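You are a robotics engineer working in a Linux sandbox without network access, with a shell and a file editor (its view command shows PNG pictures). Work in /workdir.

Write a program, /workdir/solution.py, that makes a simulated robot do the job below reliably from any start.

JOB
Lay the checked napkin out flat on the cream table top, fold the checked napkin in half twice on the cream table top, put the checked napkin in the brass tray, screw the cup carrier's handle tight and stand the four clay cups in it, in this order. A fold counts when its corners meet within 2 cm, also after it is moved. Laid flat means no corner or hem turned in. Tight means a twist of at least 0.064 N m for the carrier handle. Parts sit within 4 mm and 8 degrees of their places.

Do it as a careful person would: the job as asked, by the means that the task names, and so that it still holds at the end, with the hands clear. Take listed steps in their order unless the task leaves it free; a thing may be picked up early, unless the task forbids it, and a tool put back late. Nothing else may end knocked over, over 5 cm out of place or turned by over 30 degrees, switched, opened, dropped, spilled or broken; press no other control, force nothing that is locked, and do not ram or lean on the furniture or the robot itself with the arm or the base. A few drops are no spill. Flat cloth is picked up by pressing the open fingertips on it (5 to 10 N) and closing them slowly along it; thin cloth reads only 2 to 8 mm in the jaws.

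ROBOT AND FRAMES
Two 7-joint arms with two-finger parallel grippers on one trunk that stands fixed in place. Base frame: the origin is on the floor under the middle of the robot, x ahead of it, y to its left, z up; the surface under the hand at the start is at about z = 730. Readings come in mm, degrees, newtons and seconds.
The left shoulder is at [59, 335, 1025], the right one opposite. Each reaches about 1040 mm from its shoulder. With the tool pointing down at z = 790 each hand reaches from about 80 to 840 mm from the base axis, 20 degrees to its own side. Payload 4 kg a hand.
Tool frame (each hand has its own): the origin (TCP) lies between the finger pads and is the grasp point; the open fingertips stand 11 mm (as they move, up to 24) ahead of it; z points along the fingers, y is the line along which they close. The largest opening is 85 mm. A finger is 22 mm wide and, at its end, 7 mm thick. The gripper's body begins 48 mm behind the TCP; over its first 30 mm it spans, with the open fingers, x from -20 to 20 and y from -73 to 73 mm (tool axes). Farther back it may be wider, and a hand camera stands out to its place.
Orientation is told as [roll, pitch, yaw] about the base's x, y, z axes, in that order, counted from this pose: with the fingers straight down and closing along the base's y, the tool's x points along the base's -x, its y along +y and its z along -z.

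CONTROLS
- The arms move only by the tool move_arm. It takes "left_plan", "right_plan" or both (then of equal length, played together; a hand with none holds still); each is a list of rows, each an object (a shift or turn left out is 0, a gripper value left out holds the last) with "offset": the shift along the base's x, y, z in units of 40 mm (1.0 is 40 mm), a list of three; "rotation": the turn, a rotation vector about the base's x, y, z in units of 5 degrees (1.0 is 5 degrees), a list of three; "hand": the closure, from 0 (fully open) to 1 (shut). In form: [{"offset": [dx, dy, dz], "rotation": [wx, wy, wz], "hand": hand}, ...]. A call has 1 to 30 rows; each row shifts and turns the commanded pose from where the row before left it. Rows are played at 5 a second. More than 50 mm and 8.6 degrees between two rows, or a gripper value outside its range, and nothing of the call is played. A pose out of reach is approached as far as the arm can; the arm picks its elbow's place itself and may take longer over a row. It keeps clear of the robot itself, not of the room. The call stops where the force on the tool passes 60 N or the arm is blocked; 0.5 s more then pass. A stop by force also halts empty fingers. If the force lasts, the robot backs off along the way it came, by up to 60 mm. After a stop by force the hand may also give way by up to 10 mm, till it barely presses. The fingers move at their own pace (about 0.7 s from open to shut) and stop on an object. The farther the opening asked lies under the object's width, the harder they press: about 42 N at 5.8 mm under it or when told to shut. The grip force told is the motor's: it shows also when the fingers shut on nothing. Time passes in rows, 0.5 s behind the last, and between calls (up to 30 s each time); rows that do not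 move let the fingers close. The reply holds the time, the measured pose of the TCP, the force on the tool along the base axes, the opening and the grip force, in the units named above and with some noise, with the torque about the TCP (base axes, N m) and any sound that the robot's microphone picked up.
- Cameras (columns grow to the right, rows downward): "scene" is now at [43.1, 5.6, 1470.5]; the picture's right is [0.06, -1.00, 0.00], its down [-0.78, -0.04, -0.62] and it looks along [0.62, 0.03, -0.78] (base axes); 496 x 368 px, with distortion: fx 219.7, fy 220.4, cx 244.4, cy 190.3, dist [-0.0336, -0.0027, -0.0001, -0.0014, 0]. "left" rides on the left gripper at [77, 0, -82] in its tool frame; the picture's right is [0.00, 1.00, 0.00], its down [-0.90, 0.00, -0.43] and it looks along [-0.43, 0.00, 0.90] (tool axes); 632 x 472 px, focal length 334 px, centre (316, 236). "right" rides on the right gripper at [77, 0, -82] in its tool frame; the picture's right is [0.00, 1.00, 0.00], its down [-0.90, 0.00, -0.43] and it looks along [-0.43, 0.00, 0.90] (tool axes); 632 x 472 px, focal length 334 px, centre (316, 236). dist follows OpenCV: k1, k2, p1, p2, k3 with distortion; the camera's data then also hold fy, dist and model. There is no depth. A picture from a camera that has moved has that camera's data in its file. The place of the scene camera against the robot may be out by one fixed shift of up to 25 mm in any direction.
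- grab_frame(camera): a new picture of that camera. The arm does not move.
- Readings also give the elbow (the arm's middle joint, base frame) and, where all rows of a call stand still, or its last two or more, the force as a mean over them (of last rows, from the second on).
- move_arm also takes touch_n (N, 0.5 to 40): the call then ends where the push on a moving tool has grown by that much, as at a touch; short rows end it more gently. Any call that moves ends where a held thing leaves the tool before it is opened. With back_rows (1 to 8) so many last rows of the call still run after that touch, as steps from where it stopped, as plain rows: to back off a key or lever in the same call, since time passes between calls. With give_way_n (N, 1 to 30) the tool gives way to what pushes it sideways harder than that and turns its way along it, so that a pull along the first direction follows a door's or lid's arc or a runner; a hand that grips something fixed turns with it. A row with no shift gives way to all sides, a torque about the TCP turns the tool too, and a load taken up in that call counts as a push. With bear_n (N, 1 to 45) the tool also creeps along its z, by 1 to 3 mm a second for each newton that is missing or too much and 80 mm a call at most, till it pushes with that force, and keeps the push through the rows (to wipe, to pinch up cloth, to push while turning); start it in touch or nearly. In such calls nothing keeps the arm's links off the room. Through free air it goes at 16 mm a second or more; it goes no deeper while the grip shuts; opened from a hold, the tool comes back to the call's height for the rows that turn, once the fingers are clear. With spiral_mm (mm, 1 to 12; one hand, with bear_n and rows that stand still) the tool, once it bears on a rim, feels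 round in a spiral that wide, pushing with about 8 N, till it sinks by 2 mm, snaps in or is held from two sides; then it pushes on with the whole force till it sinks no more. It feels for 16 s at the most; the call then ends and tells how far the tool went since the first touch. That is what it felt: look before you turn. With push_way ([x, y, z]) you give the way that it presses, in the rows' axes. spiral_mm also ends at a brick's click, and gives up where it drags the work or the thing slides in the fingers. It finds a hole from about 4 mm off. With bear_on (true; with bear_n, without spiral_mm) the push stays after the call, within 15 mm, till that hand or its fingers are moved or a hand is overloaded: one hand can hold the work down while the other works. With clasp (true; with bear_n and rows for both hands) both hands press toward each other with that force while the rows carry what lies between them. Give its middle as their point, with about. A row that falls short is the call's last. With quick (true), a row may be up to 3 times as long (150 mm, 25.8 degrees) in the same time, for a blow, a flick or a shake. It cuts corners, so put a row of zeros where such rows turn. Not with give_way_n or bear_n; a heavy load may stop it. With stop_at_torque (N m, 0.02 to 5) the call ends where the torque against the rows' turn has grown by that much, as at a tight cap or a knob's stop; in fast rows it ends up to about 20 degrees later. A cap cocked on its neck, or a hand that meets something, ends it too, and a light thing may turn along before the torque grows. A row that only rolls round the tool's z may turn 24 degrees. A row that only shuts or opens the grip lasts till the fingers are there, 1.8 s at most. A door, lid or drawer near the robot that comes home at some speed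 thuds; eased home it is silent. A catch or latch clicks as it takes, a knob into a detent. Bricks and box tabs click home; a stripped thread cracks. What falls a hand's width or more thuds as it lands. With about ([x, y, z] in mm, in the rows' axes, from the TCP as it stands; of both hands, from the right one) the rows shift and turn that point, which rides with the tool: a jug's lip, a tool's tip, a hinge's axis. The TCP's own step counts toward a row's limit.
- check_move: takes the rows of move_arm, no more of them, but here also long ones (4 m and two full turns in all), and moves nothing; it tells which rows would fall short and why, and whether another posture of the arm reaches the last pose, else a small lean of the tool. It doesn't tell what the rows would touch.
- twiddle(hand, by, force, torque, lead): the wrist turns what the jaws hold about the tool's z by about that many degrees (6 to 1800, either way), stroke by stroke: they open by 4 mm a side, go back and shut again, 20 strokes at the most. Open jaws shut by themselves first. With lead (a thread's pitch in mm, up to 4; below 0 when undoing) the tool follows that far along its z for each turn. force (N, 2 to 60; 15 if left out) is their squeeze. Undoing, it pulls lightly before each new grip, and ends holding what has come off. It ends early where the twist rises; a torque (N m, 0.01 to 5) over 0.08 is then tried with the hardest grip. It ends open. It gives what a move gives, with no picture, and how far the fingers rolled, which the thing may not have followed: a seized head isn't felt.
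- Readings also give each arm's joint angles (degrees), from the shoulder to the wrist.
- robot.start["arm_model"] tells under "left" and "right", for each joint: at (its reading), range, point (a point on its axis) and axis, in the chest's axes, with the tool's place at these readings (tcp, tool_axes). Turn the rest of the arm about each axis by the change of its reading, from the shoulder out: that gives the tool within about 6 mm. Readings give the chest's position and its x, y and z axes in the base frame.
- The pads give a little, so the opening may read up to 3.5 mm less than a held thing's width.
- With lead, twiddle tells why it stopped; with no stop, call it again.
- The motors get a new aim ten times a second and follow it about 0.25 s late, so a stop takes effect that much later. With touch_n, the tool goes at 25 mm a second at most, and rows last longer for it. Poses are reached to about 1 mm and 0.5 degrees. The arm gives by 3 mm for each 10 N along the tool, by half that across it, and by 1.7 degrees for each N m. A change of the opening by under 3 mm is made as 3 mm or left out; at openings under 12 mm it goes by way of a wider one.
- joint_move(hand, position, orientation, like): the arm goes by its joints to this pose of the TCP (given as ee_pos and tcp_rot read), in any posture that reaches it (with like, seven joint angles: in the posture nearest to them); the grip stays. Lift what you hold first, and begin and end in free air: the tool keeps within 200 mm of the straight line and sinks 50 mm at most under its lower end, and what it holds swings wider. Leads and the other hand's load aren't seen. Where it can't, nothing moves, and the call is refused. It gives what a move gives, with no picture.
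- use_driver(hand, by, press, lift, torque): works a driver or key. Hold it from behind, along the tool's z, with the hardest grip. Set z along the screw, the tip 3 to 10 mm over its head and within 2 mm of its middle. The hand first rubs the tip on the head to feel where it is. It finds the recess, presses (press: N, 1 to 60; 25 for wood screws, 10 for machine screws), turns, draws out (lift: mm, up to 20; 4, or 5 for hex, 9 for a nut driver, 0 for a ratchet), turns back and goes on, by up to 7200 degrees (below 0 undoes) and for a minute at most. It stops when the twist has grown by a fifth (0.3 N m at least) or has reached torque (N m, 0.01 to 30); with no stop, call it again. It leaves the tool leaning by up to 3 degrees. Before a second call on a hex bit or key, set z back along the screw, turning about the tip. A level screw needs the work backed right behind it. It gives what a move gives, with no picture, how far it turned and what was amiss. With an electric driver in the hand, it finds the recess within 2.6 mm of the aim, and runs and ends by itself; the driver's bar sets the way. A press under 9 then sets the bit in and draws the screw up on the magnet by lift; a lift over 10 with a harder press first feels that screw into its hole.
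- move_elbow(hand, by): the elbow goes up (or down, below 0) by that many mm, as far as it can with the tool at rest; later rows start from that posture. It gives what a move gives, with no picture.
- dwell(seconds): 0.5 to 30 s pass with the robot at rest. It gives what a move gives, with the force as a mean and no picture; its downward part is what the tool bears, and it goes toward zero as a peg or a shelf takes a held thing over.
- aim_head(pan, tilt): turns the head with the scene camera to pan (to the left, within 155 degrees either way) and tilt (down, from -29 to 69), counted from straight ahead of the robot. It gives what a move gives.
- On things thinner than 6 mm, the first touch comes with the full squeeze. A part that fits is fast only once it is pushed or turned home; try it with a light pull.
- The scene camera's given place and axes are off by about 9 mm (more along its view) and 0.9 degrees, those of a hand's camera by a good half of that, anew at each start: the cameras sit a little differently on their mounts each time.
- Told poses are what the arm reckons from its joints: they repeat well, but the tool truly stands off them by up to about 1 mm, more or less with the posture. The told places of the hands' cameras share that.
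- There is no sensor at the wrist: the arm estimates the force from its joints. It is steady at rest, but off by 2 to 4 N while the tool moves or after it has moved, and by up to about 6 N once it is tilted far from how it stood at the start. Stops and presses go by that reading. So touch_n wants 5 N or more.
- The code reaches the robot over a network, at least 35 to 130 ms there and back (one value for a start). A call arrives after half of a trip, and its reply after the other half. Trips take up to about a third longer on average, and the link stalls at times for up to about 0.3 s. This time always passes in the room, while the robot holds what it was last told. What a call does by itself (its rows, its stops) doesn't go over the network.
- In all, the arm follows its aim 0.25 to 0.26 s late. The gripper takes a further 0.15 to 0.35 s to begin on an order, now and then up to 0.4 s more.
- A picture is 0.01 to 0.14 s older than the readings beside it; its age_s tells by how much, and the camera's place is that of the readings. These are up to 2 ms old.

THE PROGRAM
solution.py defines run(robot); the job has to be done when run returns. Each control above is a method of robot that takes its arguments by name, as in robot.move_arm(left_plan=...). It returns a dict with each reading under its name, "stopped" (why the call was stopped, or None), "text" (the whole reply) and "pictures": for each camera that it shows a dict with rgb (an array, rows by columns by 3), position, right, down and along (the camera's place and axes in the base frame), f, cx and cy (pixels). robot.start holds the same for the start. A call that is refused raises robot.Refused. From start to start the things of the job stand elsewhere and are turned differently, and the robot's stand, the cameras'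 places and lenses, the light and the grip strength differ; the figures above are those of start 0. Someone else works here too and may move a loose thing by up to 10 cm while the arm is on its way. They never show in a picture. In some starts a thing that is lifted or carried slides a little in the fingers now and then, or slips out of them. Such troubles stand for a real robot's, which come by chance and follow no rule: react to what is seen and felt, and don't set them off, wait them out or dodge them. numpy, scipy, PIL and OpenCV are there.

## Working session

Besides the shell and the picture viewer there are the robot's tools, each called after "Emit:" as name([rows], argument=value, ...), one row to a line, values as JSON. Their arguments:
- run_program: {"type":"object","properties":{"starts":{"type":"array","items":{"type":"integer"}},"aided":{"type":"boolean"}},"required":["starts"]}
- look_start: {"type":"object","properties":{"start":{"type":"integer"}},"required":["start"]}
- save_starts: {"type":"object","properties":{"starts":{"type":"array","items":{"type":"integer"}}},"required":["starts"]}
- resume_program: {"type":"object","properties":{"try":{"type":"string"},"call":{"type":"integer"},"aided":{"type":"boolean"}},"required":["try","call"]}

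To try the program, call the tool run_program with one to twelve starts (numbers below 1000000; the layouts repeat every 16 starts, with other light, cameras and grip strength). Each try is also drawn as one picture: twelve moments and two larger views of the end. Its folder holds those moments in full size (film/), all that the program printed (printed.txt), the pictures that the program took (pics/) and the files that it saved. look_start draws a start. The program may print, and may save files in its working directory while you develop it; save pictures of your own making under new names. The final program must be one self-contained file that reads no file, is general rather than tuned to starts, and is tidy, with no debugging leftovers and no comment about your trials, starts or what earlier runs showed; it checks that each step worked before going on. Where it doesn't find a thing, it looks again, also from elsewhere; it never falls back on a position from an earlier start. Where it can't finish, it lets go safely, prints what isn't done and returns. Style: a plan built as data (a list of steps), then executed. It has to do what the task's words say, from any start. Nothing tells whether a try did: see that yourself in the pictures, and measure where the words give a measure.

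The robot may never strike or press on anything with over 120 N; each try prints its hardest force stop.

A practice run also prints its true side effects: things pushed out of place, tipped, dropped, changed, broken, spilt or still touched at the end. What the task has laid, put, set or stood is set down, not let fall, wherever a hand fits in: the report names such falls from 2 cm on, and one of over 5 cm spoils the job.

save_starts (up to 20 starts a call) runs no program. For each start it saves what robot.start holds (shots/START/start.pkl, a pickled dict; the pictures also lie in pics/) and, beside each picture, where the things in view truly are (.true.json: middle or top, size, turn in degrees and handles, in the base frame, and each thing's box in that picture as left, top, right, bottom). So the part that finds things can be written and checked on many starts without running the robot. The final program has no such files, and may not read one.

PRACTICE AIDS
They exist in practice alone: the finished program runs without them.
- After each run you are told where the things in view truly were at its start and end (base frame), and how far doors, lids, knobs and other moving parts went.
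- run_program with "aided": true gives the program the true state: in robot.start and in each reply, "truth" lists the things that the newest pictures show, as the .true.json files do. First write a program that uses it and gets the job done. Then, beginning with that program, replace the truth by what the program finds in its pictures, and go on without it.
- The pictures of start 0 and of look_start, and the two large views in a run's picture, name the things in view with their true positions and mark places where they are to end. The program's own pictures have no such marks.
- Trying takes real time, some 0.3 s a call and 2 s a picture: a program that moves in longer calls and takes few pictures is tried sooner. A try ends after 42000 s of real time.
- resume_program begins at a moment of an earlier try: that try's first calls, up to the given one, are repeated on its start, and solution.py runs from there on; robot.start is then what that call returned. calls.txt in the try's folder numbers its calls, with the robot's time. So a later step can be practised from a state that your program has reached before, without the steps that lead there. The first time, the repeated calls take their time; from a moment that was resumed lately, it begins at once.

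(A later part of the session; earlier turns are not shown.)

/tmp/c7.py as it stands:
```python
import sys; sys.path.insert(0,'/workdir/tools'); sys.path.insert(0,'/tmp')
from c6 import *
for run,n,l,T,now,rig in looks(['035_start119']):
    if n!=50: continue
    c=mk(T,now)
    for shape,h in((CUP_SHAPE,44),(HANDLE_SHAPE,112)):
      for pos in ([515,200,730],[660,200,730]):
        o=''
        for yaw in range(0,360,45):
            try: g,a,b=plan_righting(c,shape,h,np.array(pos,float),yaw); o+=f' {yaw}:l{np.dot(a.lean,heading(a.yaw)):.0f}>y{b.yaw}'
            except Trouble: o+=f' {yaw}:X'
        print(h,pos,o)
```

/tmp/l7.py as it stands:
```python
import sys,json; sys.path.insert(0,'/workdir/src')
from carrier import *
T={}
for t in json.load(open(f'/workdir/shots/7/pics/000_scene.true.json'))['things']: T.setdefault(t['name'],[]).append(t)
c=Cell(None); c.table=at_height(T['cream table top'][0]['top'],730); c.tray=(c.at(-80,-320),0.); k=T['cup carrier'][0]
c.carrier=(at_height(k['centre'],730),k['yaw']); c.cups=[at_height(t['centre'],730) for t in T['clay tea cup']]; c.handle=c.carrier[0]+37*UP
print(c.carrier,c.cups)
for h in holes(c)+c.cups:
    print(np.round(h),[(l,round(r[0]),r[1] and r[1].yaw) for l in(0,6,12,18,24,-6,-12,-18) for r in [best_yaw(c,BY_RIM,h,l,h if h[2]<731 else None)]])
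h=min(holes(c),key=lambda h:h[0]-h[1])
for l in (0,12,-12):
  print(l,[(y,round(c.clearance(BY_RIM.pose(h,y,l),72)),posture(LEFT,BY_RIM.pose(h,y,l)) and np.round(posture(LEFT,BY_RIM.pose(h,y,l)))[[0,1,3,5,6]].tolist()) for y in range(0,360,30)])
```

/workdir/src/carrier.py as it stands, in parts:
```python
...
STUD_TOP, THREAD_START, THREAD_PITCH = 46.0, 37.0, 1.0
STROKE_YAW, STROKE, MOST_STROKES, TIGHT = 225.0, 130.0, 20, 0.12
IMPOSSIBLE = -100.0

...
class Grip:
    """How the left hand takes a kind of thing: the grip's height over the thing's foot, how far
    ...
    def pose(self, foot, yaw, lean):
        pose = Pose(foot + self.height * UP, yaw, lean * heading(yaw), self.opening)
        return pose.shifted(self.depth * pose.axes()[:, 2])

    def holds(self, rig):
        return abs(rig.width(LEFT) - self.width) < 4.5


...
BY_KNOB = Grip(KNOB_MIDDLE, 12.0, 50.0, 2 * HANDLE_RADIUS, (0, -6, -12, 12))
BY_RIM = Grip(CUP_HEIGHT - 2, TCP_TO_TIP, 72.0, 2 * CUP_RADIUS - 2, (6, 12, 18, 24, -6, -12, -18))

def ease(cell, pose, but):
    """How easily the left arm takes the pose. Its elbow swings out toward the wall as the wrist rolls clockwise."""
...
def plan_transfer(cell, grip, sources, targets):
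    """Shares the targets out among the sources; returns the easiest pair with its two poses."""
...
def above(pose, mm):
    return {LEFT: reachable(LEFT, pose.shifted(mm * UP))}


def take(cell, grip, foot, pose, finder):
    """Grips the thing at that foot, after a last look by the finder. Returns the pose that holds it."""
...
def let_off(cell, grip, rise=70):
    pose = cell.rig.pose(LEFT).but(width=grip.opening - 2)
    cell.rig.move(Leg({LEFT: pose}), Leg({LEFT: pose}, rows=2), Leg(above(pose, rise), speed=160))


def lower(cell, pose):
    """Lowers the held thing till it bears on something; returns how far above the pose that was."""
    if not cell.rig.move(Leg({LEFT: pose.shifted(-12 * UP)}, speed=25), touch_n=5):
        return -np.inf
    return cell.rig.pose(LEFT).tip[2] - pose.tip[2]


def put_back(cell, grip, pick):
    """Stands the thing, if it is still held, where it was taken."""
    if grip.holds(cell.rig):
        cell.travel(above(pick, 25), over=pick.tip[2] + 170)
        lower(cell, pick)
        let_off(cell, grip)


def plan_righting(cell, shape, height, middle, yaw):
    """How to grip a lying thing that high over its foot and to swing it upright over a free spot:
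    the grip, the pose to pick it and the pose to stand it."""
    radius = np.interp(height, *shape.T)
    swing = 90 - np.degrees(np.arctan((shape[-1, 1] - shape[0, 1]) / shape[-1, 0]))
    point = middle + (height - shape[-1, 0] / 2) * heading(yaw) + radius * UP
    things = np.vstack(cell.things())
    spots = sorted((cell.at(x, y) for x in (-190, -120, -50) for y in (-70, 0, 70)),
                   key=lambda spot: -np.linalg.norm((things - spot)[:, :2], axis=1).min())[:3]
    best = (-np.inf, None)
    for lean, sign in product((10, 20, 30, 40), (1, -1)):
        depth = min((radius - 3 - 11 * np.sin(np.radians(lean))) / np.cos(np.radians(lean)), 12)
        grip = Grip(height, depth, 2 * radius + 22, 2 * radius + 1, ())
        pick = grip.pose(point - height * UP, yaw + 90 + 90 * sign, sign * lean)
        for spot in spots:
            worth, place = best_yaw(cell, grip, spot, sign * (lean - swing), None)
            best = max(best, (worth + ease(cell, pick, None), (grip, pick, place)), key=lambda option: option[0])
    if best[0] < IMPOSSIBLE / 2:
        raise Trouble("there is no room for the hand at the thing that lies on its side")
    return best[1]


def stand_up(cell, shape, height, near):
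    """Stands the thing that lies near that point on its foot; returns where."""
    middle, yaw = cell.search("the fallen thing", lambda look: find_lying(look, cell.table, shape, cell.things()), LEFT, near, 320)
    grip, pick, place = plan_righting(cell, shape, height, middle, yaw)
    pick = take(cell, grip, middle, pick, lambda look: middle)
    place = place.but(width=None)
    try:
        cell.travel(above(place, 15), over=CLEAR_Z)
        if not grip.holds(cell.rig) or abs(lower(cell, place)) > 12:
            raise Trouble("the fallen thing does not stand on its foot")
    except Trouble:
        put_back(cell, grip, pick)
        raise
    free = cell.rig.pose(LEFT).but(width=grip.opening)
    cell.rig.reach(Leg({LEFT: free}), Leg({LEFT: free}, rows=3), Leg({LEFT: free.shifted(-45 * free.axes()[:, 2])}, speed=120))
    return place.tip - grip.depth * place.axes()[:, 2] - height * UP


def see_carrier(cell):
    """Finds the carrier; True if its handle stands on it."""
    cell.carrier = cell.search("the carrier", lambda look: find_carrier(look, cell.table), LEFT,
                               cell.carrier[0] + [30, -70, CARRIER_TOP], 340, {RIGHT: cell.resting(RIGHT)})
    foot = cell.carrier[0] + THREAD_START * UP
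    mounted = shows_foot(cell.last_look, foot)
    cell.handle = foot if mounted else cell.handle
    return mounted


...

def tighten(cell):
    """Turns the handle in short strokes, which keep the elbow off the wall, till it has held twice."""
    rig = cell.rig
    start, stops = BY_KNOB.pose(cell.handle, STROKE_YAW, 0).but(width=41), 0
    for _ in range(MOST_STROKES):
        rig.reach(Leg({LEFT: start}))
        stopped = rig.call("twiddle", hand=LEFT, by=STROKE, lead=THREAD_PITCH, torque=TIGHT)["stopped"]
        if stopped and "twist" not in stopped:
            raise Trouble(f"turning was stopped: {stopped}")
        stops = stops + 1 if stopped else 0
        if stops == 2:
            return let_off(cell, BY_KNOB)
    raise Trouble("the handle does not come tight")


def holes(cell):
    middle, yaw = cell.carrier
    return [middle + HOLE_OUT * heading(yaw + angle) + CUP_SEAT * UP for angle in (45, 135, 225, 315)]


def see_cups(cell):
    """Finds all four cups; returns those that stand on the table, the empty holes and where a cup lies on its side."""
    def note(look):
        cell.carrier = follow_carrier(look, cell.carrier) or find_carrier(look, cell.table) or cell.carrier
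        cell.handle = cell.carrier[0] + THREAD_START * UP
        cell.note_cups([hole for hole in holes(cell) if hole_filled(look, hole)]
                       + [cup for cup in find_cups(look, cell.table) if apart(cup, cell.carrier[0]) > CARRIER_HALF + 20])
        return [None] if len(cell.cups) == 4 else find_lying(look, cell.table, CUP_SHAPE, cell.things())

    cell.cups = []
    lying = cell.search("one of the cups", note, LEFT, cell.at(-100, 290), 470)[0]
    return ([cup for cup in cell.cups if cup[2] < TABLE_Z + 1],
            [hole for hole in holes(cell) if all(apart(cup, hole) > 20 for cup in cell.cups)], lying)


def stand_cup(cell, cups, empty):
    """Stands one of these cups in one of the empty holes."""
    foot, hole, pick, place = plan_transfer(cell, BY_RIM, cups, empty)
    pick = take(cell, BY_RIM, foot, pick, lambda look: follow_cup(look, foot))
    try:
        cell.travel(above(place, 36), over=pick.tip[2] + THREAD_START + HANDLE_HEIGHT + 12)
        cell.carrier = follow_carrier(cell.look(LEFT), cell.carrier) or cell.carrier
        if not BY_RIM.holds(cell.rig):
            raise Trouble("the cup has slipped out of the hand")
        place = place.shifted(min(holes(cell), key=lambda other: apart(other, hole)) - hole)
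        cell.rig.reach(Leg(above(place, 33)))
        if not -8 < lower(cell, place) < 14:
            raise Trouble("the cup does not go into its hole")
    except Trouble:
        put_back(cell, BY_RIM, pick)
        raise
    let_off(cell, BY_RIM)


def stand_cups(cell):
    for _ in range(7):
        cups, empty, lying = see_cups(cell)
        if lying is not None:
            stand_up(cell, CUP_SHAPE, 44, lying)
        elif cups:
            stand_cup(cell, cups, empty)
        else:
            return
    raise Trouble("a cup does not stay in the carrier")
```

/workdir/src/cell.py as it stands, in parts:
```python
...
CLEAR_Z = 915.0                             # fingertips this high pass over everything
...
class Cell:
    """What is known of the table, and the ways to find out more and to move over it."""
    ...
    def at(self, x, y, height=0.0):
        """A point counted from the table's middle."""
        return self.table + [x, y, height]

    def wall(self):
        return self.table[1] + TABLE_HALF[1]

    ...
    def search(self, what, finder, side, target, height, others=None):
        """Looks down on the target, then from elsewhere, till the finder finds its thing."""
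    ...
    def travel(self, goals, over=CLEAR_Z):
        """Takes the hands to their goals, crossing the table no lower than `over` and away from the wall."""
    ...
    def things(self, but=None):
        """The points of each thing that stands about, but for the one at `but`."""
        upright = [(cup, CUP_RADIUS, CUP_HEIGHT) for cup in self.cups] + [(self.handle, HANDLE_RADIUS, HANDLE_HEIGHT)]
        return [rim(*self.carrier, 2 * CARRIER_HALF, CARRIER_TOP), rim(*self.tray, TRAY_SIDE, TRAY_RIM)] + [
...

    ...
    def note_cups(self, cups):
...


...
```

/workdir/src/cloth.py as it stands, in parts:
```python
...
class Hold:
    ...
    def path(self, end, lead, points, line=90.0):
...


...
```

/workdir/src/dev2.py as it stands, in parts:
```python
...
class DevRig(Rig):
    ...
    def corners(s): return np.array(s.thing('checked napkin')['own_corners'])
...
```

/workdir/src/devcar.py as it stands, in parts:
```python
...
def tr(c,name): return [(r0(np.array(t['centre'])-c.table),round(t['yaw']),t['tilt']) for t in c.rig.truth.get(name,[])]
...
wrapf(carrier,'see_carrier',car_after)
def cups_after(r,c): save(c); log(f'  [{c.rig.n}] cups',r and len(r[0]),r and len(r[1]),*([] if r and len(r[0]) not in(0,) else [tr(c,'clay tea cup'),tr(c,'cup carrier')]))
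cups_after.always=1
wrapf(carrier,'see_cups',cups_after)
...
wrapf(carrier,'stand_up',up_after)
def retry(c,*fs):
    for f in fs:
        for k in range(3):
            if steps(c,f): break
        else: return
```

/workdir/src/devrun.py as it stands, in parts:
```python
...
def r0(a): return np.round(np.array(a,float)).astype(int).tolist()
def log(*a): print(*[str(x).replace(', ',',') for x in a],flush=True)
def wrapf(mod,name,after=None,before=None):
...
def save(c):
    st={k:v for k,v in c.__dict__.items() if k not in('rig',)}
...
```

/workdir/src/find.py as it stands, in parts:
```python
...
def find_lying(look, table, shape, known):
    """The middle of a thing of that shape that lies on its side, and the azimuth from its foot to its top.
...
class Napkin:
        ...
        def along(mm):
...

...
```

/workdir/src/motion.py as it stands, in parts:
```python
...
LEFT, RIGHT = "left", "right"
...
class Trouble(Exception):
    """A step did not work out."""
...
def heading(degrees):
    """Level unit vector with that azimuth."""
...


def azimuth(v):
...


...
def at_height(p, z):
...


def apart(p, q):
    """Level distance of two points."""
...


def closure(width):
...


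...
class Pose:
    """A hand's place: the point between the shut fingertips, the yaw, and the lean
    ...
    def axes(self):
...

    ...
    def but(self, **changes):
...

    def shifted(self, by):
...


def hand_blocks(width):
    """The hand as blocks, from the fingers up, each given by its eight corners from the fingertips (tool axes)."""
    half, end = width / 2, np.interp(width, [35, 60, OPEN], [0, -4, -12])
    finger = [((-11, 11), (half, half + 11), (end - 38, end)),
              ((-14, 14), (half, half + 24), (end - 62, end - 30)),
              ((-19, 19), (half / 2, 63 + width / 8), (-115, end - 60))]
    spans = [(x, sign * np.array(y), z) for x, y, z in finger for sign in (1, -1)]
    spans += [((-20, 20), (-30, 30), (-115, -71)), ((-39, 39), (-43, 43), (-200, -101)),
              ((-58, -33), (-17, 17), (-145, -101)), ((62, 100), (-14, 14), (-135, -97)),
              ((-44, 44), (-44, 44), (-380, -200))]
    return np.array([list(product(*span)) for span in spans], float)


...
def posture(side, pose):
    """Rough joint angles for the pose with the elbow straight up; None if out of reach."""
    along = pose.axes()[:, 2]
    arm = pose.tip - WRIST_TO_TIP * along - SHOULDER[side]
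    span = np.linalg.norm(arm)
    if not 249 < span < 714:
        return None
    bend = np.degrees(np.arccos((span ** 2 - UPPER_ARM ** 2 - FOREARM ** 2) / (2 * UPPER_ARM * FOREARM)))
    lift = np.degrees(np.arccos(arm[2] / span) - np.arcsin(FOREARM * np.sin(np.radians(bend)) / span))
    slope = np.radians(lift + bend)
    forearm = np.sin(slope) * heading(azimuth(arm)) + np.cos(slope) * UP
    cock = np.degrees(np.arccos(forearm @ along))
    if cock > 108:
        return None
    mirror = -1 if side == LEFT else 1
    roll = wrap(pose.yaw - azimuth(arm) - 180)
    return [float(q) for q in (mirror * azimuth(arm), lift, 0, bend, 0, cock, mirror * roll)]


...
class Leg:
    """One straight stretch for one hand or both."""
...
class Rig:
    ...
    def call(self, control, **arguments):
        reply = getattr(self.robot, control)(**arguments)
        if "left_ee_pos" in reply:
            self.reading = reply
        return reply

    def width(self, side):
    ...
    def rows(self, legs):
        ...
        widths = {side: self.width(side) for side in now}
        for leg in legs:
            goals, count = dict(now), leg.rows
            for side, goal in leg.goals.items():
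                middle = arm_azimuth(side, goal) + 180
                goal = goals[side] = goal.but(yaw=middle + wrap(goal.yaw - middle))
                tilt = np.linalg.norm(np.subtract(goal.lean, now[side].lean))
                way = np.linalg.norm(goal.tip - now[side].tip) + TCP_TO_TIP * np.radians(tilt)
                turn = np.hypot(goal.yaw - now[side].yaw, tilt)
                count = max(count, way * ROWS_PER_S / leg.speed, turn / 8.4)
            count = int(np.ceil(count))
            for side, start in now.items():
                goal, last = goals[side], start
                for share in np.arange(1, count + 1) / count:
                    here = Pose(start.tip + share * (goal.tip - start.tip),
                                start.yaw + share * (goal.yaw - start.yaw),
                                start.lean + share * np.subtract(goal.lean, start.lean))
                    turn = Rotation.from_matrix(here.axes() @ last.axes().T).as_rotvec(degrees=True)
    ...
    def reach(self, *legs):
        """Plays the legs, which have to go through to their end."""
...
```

```bash
cd /workdir
python3 - <<'E'
p='src/motion.py'; s=open(p).read()
s=s.replace('''                turn = np.hypot(goal.yaw - now[side].yaw, tilt)
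''','''                roll = abs(goal.yaw - now[side].yaw)
                slant = np.radians(max(np.linalg.norm(goal.lean), np.linalg.norm(now[side].lean)))
                turn = np.sqrt(roll ** 2 + tilt ** 2 + 2 * roll * tilt * np.sin(slant / 2))
''')
s=s.replace('''        reply = getattr(self.robot, control)(**arguments)
''','''        try:
            reply = getattr(self.robot, control)(**arguments)
        except self.robot.Refused as refusal:
            raise Trouble(f"{control} was refused: {refusal}") from refusal
''')
open(p,'w').write(s)

p='src/carrier.py'; s=open(p).read()
s=s.replace('''        cell.travel(above(place, 15), over=CLEAR_Z)
''','''        cell.travel({LEFT: Pose(at_height(place.tip, CLEAR_Z), place.yaw)})
        cell.rig.reach(Leg(above(place, 15), speed=150))
''')
s=s.replace("for x in (-190, -120, -50) for y in (-70, 0, 70))","for x in (-150, -80, -10) for y in (-70, 0, 70))")
s=s.replace("STROKE_YAW, STROKE, MOST_STROKES, TIGHT = 225.0, 130.0, 20, 0.12","STROKE_YAW, STROKE, MOST_STROKES = 225.0, 130.0, 20\nSEATING_TWIST, TIGHT_TWIST = 0.06, 0.15     # N m")
a=s.index('def tighten'); b=s.index('def holes')
s=s[:a]+'''def twist_borne(cell):
    """Turns the handle on a little, pressing the carrier onto the table; returns the twist that it then bears."""
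    rig = cell.rig
    rig.call("move_arm", left_plan=[{"hand": 1.0}])
    loaded = rig.call("move_arm", left_plan=[{}] * 2 + [{"rotation": [0, 0, -0.3]}] * 4, bear_n=4)["left_wrist_torque"][2]
    return loaded - rig.call("move_arm", left_plan=[{"hand": closure(BY_KNOB.width + 14)}])["left_wrist_torque"][2]


def tighten(cell):
    """Turns the handle in short strokes, which keep the elbow off the wall, till it bears a good twist."""
    rig = cell.rig
    start = BY_KNOB.pose(cell.handle, STROKE_YAW, 0).but(width=BY_KNOB.width + 14)
    for _ in range(MOST_STROKES):
        rig.reach(Leg({LEFT: start}))
        stopped = rig.call("twiddle", hand=LEFT, by=STROKE, lead=THREAD_PITCH, torque=SEATING_TWIST)["stopped"]
        if stopped and twist_borne(cell) > TIGHT_TWIST:
            return let_off(cell, BY_KNOB)
    raise Trouble("the handle does not come tight")


'''+s[b:]
s=s.replace('''    cell.cups = []
    lying = cell.search("one of the cups", note, LEFT, cell.at(-100, 290), 470)[0]
''','''    middle = at_height(np.mean(cell.cups + 2 * [cell.carrier[0]], axis=0), TABLE_Z)
    cell.cups = []
    lying = cell.search("one of the cups", note, LEFT, middle, 480)[0]
''')
s=s.replace('''        place = place.shifted(min(holes(cell), key=lambda other: apart(other, hole)) - hole)
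''','''        planned, hole = hole, min(holes(cell), key=lambda other: apart(other, hole))
        place = place.shifted(hole - planned)
''')
s=s.replace('''        put_back(cell, BY_RIM, pick)
        raise
    let_off(cell, BY_RIM)
''','''        put_back(cell, BY_RIM, pick)
        raise
    let_off(cell, BY_RIM)
    cell.cups = [hole if cup is foot else cup for cup in cell.cups]
''')
s=s.replace('''def stand_cup(cell, cups, empty):
    """Stands one of these cups in one of the empty holes."""
    foot, hole, pick, place = plan_transfer(cell, BY_RIM, cups, empty)
''','''def loose_cups(cell):
    return [cup for cup in cell.cups if cup[2] < TABLE_Z + 1]


def stand_cup(cell):
    """Stands one of the loose cups in one of the empty holes."""
    empty = [hole for hole in holes(cell) if all(apart(cup, hole) > 20 for cup in cell.cups)]
    foot, hole, pick, place = plan_transfer(cell, BY_RIM, loose_cups(cell), empty)
''')
s=s.replace('''    """Finds all four cups; returns those that stand on the table, the empty holes and where a cup lies on its side."""''','''    """Finds all four cups upright, or else returns where one lies on its side."""''')
a=s.index('    lying = cell.search("one of the cups"'); b=s.index('def loose_cups')
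s=s[:a]+'''    return cell.search("one of the cups", note, LEFT, middle, 480)[0]


'''+s[b:]
a=s.index('def stand_cups')
s=s[:a]+'''def stand_cups(cell):
    """Goes on till a look shows all four cups in the carrier."""
    for _ in range(5):
        lying = see_cups(cell)
        if lying is not None:
            cell.note_cups([stand_up(cell, CUP_SHAPE, 44, lying)])
        elif not loose_cups(cell):
            return
        while lying is None and loose_cups(cell):
            stand_cup(cell)
    raise Trouble("a cup does not stay in the carrier")
'''
open(p,'w').write(s)
p='src/devcar.py'; s=open(p).read()
a=s.index('def cups_after'); b=s.index('cups_after.always')
s=s[:a]+'''def cups_after(r,c): save(c); log(f'  [{c.rig.n}] cups',len(c.cups),'loose',len(loose_cups(c)),'lying',r is not None and r0(r-c.table),*([] if len(c.cups)==4 else [tr(c,'clay tea cup')]))
wrapf(carrier,'twist_borne',lambda r,c:log(f'  twist {r:.2f}',c.rig.tw))
'''+s[b:]
open(p,'w').write(s)
E
cat > solution.py <<'E'
import sys; sys.path.insert(0,'/workdir/src')
from devcar import *
def run(robot):
    c=start(robot,'035_start119/states/044.pkl'); c.rig.call('move_arm',left_plan=[{'hand':0.}])
    retry(c,carrier.stand_cups)
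    log('min elbow room',round(c.wall()-c.rig.maxelbow))
E
python3 -c "
import sys; sys.path.insert(0,'src'); import devcar"
```

```text
(no output)
```

Emit:
resume_program(try="035_start119", call=48, aided=true)

```text
start 119: the program ran to its end; ended at 286 s after 51 calls; force stops 0; side effects: none; picture: runs/038_start119/film.png
truly, at the start (base frame, mm): checked napkin middle [562.0, 74.0, 745.0], its own corners [[593.0, 188.0, 731.0], [521.0, 92.0, 730.0], [551.0, -58.0, 731.0], [628.0, 104.0, 731.0]], 20% lying open; cream table top top [570.0, 60.0, 730.0], turned -90.0 degrees; tea tray top [485.0, -260.0, 734.0], turned -94.0 degrees; cup carrier middle [359.0, 347.0, 753.0], turned -115.0 degrees; clay tea cup middle [578.0, 462.0, 762.0], turned 7.0 degrees; clay tea cup middle [513.0, 384.0, 762.0], turned -90.0 degrees; clay tea cup middle [532.0, 265.0, 762.0], turned -126.0 degrees; clay tea cup middle [452.0, 502.0, 762.0], turned 1.0 degrees; carrier handle middle [610.0, 270.0, 793.0], turned -100.0 degrees; carrier leaflet middle [758.0, 295.0, 863.0], turned -95.0 degrees; brass tray middle [485.0, -260.0, 741.0], turned -94.0 degrees
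truly, at the end (base frame, mm): checked napkin middle [562.0, 75.0, 739.0], its own corners [[595.0, 189.0, 731.0], [521.0, 92.0, 731.0], [549.0, -57.0, 731.0], [631.0, 109.0, 732.0]], 20% lying open; cream table top top [570.0, 60.0, 730.0], turned -90.0 degrees; tea tray top [485.0, -260.0, 734.0], turned -94.0 degrees; cup carrier middle [358.0, 347.0, 753.0], turned 179.0 degrees; clay tea cup middle [578.0, 462.0, 762.0], turned 7.0 degrees; clay tea cup middle [513.0, 384.0, 762.0], turned -90.0 degrees; clay tea cup middle [549.0, 44.0, 766.0], turned 66.0 degrees; clay tea cup middle [452.0, 502.0, 762.0], turned 1.0 degrees; carrier leaflet middle [758.0, 295.0, 863.0], turned -95.0 degrees; brass tray middle [485.0, -260.0, 741.0], turned -94.0 degrees; microwave door middle [528.0, -654.0, 1051.0], turned to 0.0 degrees (shut 0.0, open 100.0)
truly, parts that move: microwave door turns from 0 (shut) to 100 (open) degrees: 0 at the start, 0 to 0 on the way, 0 at the end
  [3] cups 3 loose 3 lying [-54,141,0] [([9,401,32],7,0),([-56,323,32],-90,0),([-55,137,23],-134,81),([-117,441,32],1,0)]
  righting [-55,135,0] 254 ['[-56,131,16] y74 l40','[-3,-4,35] y150 l-42']
  [8] take ea cup L[-56,130,17] y74 l40 w55.4 er398 err[-3.3,-13.5]
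  [11] lower 8.4 L[-2,-4,43] y150 l-42 w55.4 er366 carr err[1.9,0.9] -27.6
  [13] stood [-10,0,0] [([9,401,32],7,0),([-56,323,32],-90,0),([-51,-29,27],-53,75),([-117,441,32],1,0)]
  [15] cups 3 loose 3 lying [-61,-40,0] [([9,401,32],7,0),([-56,323,32],-90,0),([-50,-30,24],-53,82),([-117,441,32],1,0)]
  righting [-52,-32,0] 217 ['[-55,-35,16] y37 l40','[-3,-4,35] y150 l-42']
  [20] take ea cup L[-55,-35,17] y37 l40 w54.8 er421 err[-12.6,-9.2]
  [23] lower 9.3 L[-3,-4,44] y150 l-42 w54.8 er458 carr err[1.5,0.8] -27.7
  [25] stood [-10,0,0] [([9,401,32],7,0),([-56,323,32],-90,0),([-20,-7,37],70,15),([-117,441,32],1,0)]
  [27] cups 3 loose 3 lying [-19,-45,0] [([9,401,32],7,0),([-56,323,32],-90,0),([-20,-7,37],70,14),([-117,441,32],1,0)]
  righting [-34,3,0] 37 ['[-31,6,16] y217 l40','[-3,-4,35] y150 l-42']
  SHORT by 113 ['left hand out of reach, approached as far as the arm can: row 4 (row 4: joint 6, 7 at its end (1 is at the shoulder); short by 5.0 mm and 4.0 degrees)', "left joints allow a turn about the tool's z of: [360.0, 0.0]"] [[513.0, 37.0, 923.0], [399.0, -240.0, 1020.0]] [61.7, 72.0, 107.3, 78.1, 97.0, -117.4, -175.2]
  [30] take ea cup L[-56,-24,193] y194 l7 w79.2 er558 None
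  [31] stood False [([9,401,32],7,0),([-56,323,32],-90,0),([-20,-7,37],70,14),([-117,441,32],1,0)]
TROUBLE in stand_cups the left hand fell short of [538.0,67.0,816.0]
  [35] cups 3 loose 3 lying [-22,-20,0] [([9,401,32],7,0),([-56,323,32],-90,0),([-20,-7,37],70,14),([-117,441,32],1,0)]
  righting [-25,-17,0] 185 ['[-29,-17,16] y185 l-40','[-88,0,35] y180 l42']
  [41] take ea cup L[-29,-17,87] y185 l-40 w71.6 er631 None
  [42] stood False [([9,401,32],7,0),([-56,323,32],-90,0),([-20,-17,36],66,12),([-117,441,32],1,0)]
TROUBLE in stand_cups it is not in the jaws
  [48] cups 3 loose 3 lying [108,117,0] [([9,401,32],7,0),([-56,323,32],-90,0),([-20,-17,36],66,12),([-117,441,32],1,0)]
  [51] stood False [([9,401,32],7,0),([-56,323,32],-90,0),([-20,-17,36],66,12),([-117,441,32],1,0)]
TROUBLE in stand_cups there is no room for the hand at the thing that lies on its side
min elbow room 219
```

```bash
cd /workdir; python3 - <<'E'
p='src/carrier.py'; s=open(p).read()
s=s.replace('''    spots = sorted((cell.at(x, y) for x in (-150, -80, -10) for y in (-70, 0, 70)),
                   key=lambda spot: -np.linalg.norm((things - spot)[:, :2], axis=1).min())[:3]
    best = (-np.inf, None)
''','''    spots = [cell.at(x, y) for x in (-150, -80, -10) for y in (-90, 10)]
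    spots = [spot for spot in spots if np.linalg.norm((things - spot)[:, :2], axis=1).min() > 50]
    best = (-np.inf, None)
''')
s=s.replace("(worth + ease(cell, pick, None), (grip","(worth + ease(cell, pick, None) - lean / 8, (grip")
open(p,'w').write(s)
p='src/devcar.py'; s=open(p).read()
s=s.replace("def retry(","""def mask_napkin(c):
    k=c.rig.corners(); m=k.mean(0); pts=np.linspace(m+1.25*(k-m),m+1.25*(np.roll(k,1,0)-m),20).reshape(-1,3)+8*UP; old=Cell.things
    Cell.things=lambda s,but=None: old(s,but)+[pts]
def retry(""")
open(p,'w').write(s)
E
sed -i "s/^    retry(c,carrier.stand_cups)/    c.rig.pic('scene'); mask_napkin(c); retry(c,carrier.stand_cups)/" solution.py; cat solution.py
```

```text
import sys; sys.path.insert(0,'/workdir/src')
from devcar import *
def run(robot):
    c=start(robot,'035_start119/states/044.pkl'); c.rig.call('move_arm',left_plan=[{'hand':0.}])
    c.rig.pic('scene'); mask_napkin(c); retry(c,carrier.stand_cups)
    log('min elbow room',round(c.wall()-c.rig.maxelbow))
```

Emit:
resume_program(try="035_start119", call=48, aided=true)

```text
start 119: the program ran to its end; ended at 214 s after 14 calls; force stops 0; side effects: none; picture: runs/039_start119/film.png
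truly, at the start (base frame, mm): checked napkin middle [562.0, 74.0, 745.0], its own corners [[593.0, 188.0, 731.0], [521.0, 92.0, 730.0], [551.0, -58.0, 731.0], [628.0, 104.0, 731.0]], 20% lying open; cream table top top [570.0, 60.0, 730.0], turned -90.0 degrees; tea tray top [485.0, -260.0, 734.0], turned -94.0 degrees; cup carrier middle [359.0, 347.0, 753.0], turned -115.0 degrees; clay tea cup middle [578.0, 462.0, 762.0], turned 7.0 degrees; clay tea cup middle [513.0, 384.0, 762.0], turned -90.0 degrees; clay tea cup middle [532.0, 265.0, 762.0], turned -126.0 degrees; clay tea cup middle [452.0, 502.0, 762.0], turned 1.0 degrees; carrier handle middle [610.0, 270.0, 793.0], turned -100.0 degrees; carrier leaflet middle [758.0, 295.0, 863.0], turned -95.0 degrees; brass tray middle [485.0, -260.0, 741.0], turned -94.0 degrees
truly, at the end (base frame, mm): checked napkin middle [562.0, 74.0, 744.0], its own corners [[595.0, 187.0, 731.0], [521.0, 92.0, 730.0], [551.0, -58.0, 731.0], [628.0, 104.0, 731.0]], 20% lying open; cream table top top [570.0, 60.0, 730.0], turned -90.0 degrees; tea tray top [485.0, -260.0, 734.0], turned -94.0 degrees; cup carrier middle [358.0, 347.0, 753.0], turned 179.0 degrees; clay tea cup middle [578.0, 462.0, 762.0], turned 7.0 degrees; clay tea cup middle [513.0, 384.0, 762.0], turned -90.0 degrees; clay tea cup middle [418.0, -29.0, 762.0], turned -74.0 degrees; clay tea cup middle [452.0, 502.0, 762.0], turned 1.0 degrees; brass tray middle [485.0, -260.0, 741.0], turned -94.0 degrees; microwave door middle [528.0, -654.0, 1051.0], turned to 0.0 degrees (shut 0.0, open 100.0)
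truly, parts that move: microwave door turns from 0 (shut) to 100 (open) degrees: 0 at the start, 0 to 0 on the way, 0 at the end
  [4] cups 3 loose 3 lying [-54,141,0] [([9,401,32],7,0),([-56,323,32],-90,0),([-55,137,23],-134,81),([-117,441,32],1,0)]
  righting [-55,135,0] 254 ['[-58,125,14] y74 l10','[-144,-100,40] y120 l-72']
  [9] take ea cup L[-59,126,14] y74 l10 w54.5 er270 err[-2.3,-14.5]
  [12] lower 1.0 L[-144,-100,41] y120 l-72 w52.1 er214 carr err[-1.1,0.4] -24.7
  stopped: stopped in row 5 (left hand): the arm was blocked (forearm on something outside); the commanded pose is now the measured one
  SHORT by 48 ["left joints allow a turn about the tool's z of: [190.0, -300.0]", 'the left forearm leant on something, up to 62 N', 'hardest press of base, trunk or arm so far: 60 N'] [[426.0, -45.0, 783.0], [399.0, -240.0, 1019.0]] [-15.7, 94.2, -48.6, 138.8, 25.6, -66.9, 73.9]
  [14] stood False [([9,401,32],7,0),([-56,323,32],-90,0),([-151,-90,32],-74,0),([-117,441,32],1,0)]
TROUBLE in stand_cups the arm was stopped: stopped in row 5 (left hand): the arm was blocked (forearm on something outside); the commanded pose is now the measured one
  [14] cups 0 loose 0 lying False [([9,401,32],7,0),([-56,323,32],-90,0),([-151,-90,32],-74,0),([-117,441,32],1,0)]
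TROUBLE in stand_cups [426.0,-45.0,915.0] is out of the left hand's reach
  [14] cups 0 loose 0 lying False [([9,401,32],7,0),([-56,323,32],-90,0),([-151,-90,32],-74,0),([-117,441,32],1,0)]
TROUBLE in stand_cups [426.0,-45.0,915.0] is out of the left hand's reach
min elbow room 90
```

```bash
cd /workdir
python3 - <<'E'
p='src/carrier.py'; s=open(p).read()
a=s.index('def plan_righting'); b=s.index('def see_carrier')
s=s[:a]+'''def plan_righting(cell, shape, height, middle, yaw):
    """The grip for a lying thing, that far from its foot, and the poses to pick it,
    to lay it on a free spot, to take it there at a slant and to hold it upright."""
    radius = np.interp(height, *shape.T)
    swing = 90 - np.degrees(np.arctan((shape[-1, 1] - shape[0, 1]) / shape[-1, 0]))
    grip = Grip(radius, min(radius - 8.5, 12), 2 * radius + 20, 2 * radius + 1, (0, 12, -12, 24, -24))
    point = middle + (height - shape[-1, 0] / 2) * heading(yaw)
    worth, way, lean = max((ease(cell, grip.pose(point, yaw + 90 + 90 * way, lean), None), way, lean)
                           for way in (1, -1) for lean in grip.leans)
    options = [[grip.pose(spot, turn, lean), grip.pose(spot, turn, way * SLANT),
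                grip.pose(spot + (height - radius) * UP, turn, way * (SLANT - swing))]
               for spot in (cell.at(x, y) for x in (-160, -100) for y in (-40, 30)) for turn in range(0, 360, 15)]
    worths = [sum(ease(cell, pose, None) for pose in poses) for poses in options]
    if min(worth, max(worths)) < IMPOSSIBLE / 2:
        raise Trouble("there is no room for the hand at the thing that lies on its side")
    return grip, grip.pose(point, yaw + 90 + 90 * way, lean), *options[np.argmax(worths)]


def stand_up(cell, shape, height, near):
    """Stands the thing that lies near that point on its foot; returns where."""
    rig = cell.rig
    middle, yaw = cell.search("the fallen thing", lambda look: find_lying(look, cell.table, shape, cell.things()), LEFT, near, 320)
    grip, pick, laid, slanted, upright = plan_righting(cell, shape, height, middle, yaw)
    take(cell, grip, middle, pick, lambda look: middle)
    cell.travel(above(laid.but(width=None), 12))
    lower(cell, laid.but(width=None))
    rig.reach(Leg({LEFT: laid}), Leg({LEFT: laid}, rows=2), Leg({LEFT: slanted}), Leg({LEFT: slanted.but(width=SHUT)}))
    slanted, upright = slanted.but(width=None), upright.but(width=None)
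    rig.reach(Leg(above(slanted, height + 10), speed=150), Leg(above(upright, 20)))
    if not grip.holds(rig) or abs(lower(cell, upright)) > 12:
        raise Trouble("the fallen thing does not stand on its foot")
    free = rig.pose(LEFT).but(width=grip.opening)
    rig.reach(Leg({LEFT: free}), Leg({LEFT: free}, rows=3), Leg({LEFT: free.shifted(-45 * free.axes()[:, 2])}, speed=120),
              Leg({LEFT: Pose(at_height(free.tip, CLEAR_Z), free.yaw)}))
    return at_height(upright.tip - grip.depth * upright.axes()[:, 2], TABLE_Z)


'''+s[b:]
s=s.replace("IMPOSSIBLE = -100.0","SLANT, IMPOSSIBLE = 41.0, -100.0")
open(p,'w').write(s)
E
sed -i 's/g,a,b=plan_righting(c,shape,h,np.array(pos,float),yaw)/g,a,b,_,_=plan_righting(c,shape,h,np.array(pos,float),yaw)/; s/>y{b.yaw}/>y{b.yaw}{np.round(b.tip[:2]-c.table[:2]).astype(int).tolist()}/; s/\[660,200,730\]/[560,505,730]/' /tmp/c7.py; python3 /tmp/c7.py
```

```text
44 [515, 200, 730]  0:l0>y150[-100, 30] 45:l0>y150[-100, 30] 90:l0>y150[-100, 30] 135:l0>y150[-100, 30] 180:l0>y150[-100, 30] 225:l0>y150[-100, 30] 270:l0>y150[-100, 30] 315:l0>y150[-100, 30]
44 [560, 505, 730]  0:X 45:X 90:l24>y150[-104, 32] 135:X 180:X 225:X 270:X 315:X
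112 [515, 200, 730]  0:l0>y135[-100, 30] 45:l0>y135[-100, 30] 90:l0>y180[-160, 30] 135:l0>y180[-160, 30] 180:l0>y180[-160, 30] 225:l0>y180[-160, 30] 270:l0>y135[-100, 30] 315:l0>y135[-100, 30]
112 [560, 505, 730]  0:X 45:X 90:X 135:X 180:X 225:X 270:X 315:X
```

Emit:
resume_program(try="035_start119", call=48, aided=true)

```text
start 119: the program ran to its end; ended at 227 s after 19 calls; force stops 0; side effects: none; picture: runs/040_start119/film.png
truly, at the start (base frame, mm): checked napkin middle [562.0, 74.0, 745.0], its own corners [[593.0, 188.0, 731.0], [521.0, 92.0, 730.0], [551.0, -58.0, 731.0], [628.0, 104.0, 731.0]], 20% lying open; cream table top top [570.0, 60.0, 730.0], turned -90.0 degrees; tea tray top [485.0, -260.0, 734.0], turned -94.0 degrees; cup carrier middle [359.0, 347.0, 753.0], turned -115.0 degrees; clay tea cup middle [578.0, 462.0, 762.0], turned 7.0 degrees; clay tea cup middle [513.0, 384.0, 762.0], turned -90.0 degrees; clay tea cup middle [532.0, 265.0, 762.0], turned -126.0 degrees; clay tea cup middle [452.0, 502.0, 762.0], turned 1.0 degrees; carrier handle middle [610.0, 270.0, 793.0], turned -100.0 degrees; carrier leaflet middle [758.0, 295.0, 863.0], turned -95.0 degrees; brass tray middle [485.0, -260.0, 741.0], turned -94.0 degrees
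truly, at the end (base frame, mm): checked napkin middle [562.0, 74.0, 744.0], its own corners [[595.0, 187.0, 731.0], [521.0, 92.0, 730.0], [551.0, -58.0, 731.0], [629.0, 105.0, 731.0]], 20% lying open; cream table top top [570.0, 60.0, 730.0], turned -90.0 degrees; tea tray top [485.0, -260.0, 734.0], turned -94.0 degrees; cup carrier middle [358.0, 347.0, 753.0], turned 179.0 degrees; clay tea cup middle [578.0, 462.0, 762.0], turned 7.0 degrees; clay tea cup middle [513.0, 384.0, 762.0], turned -90.0 degrees; clay tea cup middle [470.0, 93.0, 762.0], turned -39.0 degrees; clay tea cup middle [452.0, 502.0, 762.0], turned 1.0 degrees; carrier handle middle [358.0, 347.0, 828.0], turned -154.0 degrees; brass tray middle [485.0, -260.0, 741.0], turned -94.0 degrees; carrier leaflet middle [758.0, 295.0, 863.0], turned -95.0 degrees; microwave door middle [528.0, -654.0, 1051.0], turned to 0.0 degrees (shut 0.0, open 100.0)
truly, parts that move: microwave door turns from 0 (shut) to 100 (open) degrees: 0 at the start, 0 to 0 on the way, 0 at the end
,1,0)]
  righting [-55,135,0] 254 ['[-58,123,14] y74 l0','[-100,30,14] y150 l0','[-107,34,16] y150 l41','[-93,26,35] y150 l-41']
  [9] take ea cup L[-59,124,13] y74 l0 w54.5 er224 err[-2.3,-14.5]
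  [11] lower -0.3 L[-100,29,13] y150 l-0 w54.5 er328 carr err[-1.1,0.4] -24.7
  [14] lower 3.6 L[-93,26,38] y150 l-41 w55.1 er375 carr err[-1.1,0.4] -24.7
  [16] stood [-100,30,0] [([9,401,32],7,0),([-56,323,32],-90,0),([-99,32,32],-39,0),([-117,441,32],1,0)]
  stopped: stopped in row 5 (left hand): the arm was blocked (upper arm on something outside); the commanded pose is now the measured one
  SHORT by 196 ["left joints allow a turn about the tool's z of: [60.0, -340.0]", 'the left upper arm leant on something, up to 47 N', 'stops so far: 1'] [[445.0, 195.0, 985.0], [399.0, -239.0, 1019.0]] [-29.5, 49.3, -100.0, 99.1, -126.1, -90.1, 124.6]
  [17] cups 0 loose 0 lying False [([9,401,32],7,0),([-56,323,32],-90,0),([-99,32,32],-39,0),([-117,441,32],1,0)]
TROUBLE in stand_cups the arm was stopped: stopped in row 5 (left hand): the arm was blocked (upper arm on something outside); the commanded pose is now the measured one
  stopped: stopped in row 2 (left hand): the arm was blocked; the commanded pose is now the measured one
  SHORT by 228 ["left joints allow a turn about the tool's z of: [60.0, -350.0]", 'the left upper arm leant on something, up to 49 N', 'hardest press of base, trunk or arm so far: 44 N'] [[438.0, 192.0, 988.0], [399.0, -239.0, 1019.0]] [-29.7, 48.9, -100.8, 99.8, -126.6, -90.0, 124.5]
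  [18] cups 0 loose 0 lying False [([9,401,32],7,0),([-56,323,32],-90,0),([-99,32,32],-39,0),([-117,441,32],1,0)]
TROUBLE in stand_cups the arm was stopped: stopped in row 2 (left hand): the arm was blocked; the commanded pose is now the measured one
  stopped: stopped in row 2 (left hand): the arm was blocked (upper arm on something outside); the commanded pose is now the measured one
  SHORT by 224 ["left joints allow a turn about the tool's z of: [60.0, -340.0]", 'the left upper arm leant on something, up to 50 N', 'hardest press of base, trunk or arm so far: 45 N'] [[431.0, 190.0, 991.0], [399.0, -239.0, 1019.0]] [-30.0, 48.4, -101.6, 100.5, -127.3, -89.8, 124.2]
  [19] cups 0 loose 0 lying False [([9,401,32],7,0),([-56,323,32],-90,0),([-99,32,32],-39,0),([-117,441,32],1,0)]
TROUBLE in stand_cups the arm was stopped: stopped in row 2 (left hand): the arm was blocked (upper arm on something outside); the commanded pose is now the measured one
min elbow room 44
```

```bash
cd /workdir
python3 - <<'E'
p='src/motion.py'; s=open(p).read()
a=s.index('    spans += [((-20, 20)'); b=s.index('    return np.array([list(product')
s=s[:a]+'''    body = [((-x, x), (-y, y), (-380, -101)) for x, y in ((39, 17), (30, 30), (17, 41))]
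    spans += [((-20, 20), (-30, 30), (-115, -71)), *body, ((-44, 44), (-44, 44), (-380, -170)),
              ((-58, -33), (-17, 17), (-145, -101)), ((62, 100), (-14, 14), (-135, -97))]
'''+s[b:]
s=s.replace("if not 249 < span < 714","if not 260 < span < 714")
s=s.replace('''    if cock > 108:
        return None
''','''    if cock > 108 or np.arctan2(along @ heading(azimuth(arm)), along[2]) % (2 * np.pi) < slope + 0.2:
        return None
''')
s=s.replace('''    """Rough joint angles for the pose with the elbow straight up; None if out of reach."""''','''    """Rough joint angles for the pose with the elbow straight up; None if out of reach or if the wrist would flip."""''')
open(p,'w').write(s)
E
sed -i 's/(6, 12, 18, 24, -6, -12, -18))/(0, 6, 12, 18, 24, -6, -12, -18))/' src/carrier.py; python3 /tmp/l7.py | sed -n 2,5p | cut -c1-200; python3 /tmp/c7.py | head -3; python3 tools/plancheck.py
```

```text
[380. 290. 739.] [(0, 5, 160), (6, 10, 160), (12, 11, 160), (18, 11, 150), (24, 11, 150), (-6, 10, 250), (-12, 9, 240), (-18, 8, 240)]
[416. 368. 739.] [(0, 5, 160), (6, 9, 150), (12, 10, 150), (18, 12, 190), (24, 11, 190), (-6, 8, 60), (-12, 7, 330), (-18, 6, 330)]
[338. 404. 739.] [(0, 5, 160), (6, 9, 240), (12, 10, 240), (18, -100, 0), (24, -100, 0), (-6, 10, 150), (-12, -100, 0), (-18, -100, 0)]
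[302. 326. 739.] [(0, -100, 0), (6, -100, 0), (12, -100, 0), (18, -100, 0), (24, 0, 80), (-6, -100, 0), (-12, -100, 0), (-18, -100, 0)]
44 [515, 200, 730]  0:l0>y195[-160, -40] 45:l0>y195[-160, -40] 90:l0>y90[-100, 30] 135:l0>y90[-100, 30] 180:l0>y90[-100, 30] 225:l0>y90[-100, 30] 270:l0>y195[-160, -40] 315:l0>y195[-160, -40]
44 [560, 505, 730]  0:X 45:X 90:l24>y90[-100, 35] 135:X 180:X 225:X 270:X 315:X
112 [515, 200, 730]  0:l0>y195[-100, -40] 45:l0>y195[-100, -40] 90:l0>y90[-100, 30] 135:l0>y90[-100, 30] 180:l0>y90[-100, 30] 225:l0>y90[-100, 30] 270:l0>y195[-100, -40] 315:l0>y195[-100, -40]Traceback (most recent call last):
  File "/workdir/tools/plancheck.py", line 16, in <module>
    if sh[1]<=-8: o+=f" stud{sh[1]:.0f} "+show(BY_STUD,plan_transfer(c,BY_STUD,[c.carrier[0]],[c.carrier[0]+sh])); c.carrier=(c.carrier[0]+sh,c.carrier[1])
                                          ~~~~^^^^^^^^^^^^^^^^^^^^^^^^^^^^^^^^^^^^^^^^^^^^^^^^^^^^^^^^^^^^^^^^^^^
  File "/workdir/tools/plancheck.py", line 12, in show
    def show(g,r): return f"l{np.dot(r[2].lean,heading(r[2].yaw)):.0f} {d(g,r[2],r[0])}>{d(g,r[3],r[0])}"
                                                                        ~^^^^^^^^^^^^^
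  File "/workdir/tools/plancheck.py", line 11, in d
    def d(g,p,but): return f"y{p.yaw:.0f}/{c.clearance(p,g.opening,but):.0f}/e{elbow_room(c,posture(LEFT,p)):.0f}"
                                                                               ^^^^^^^^^^
NameError: name 'elbow_room' is not defined
```

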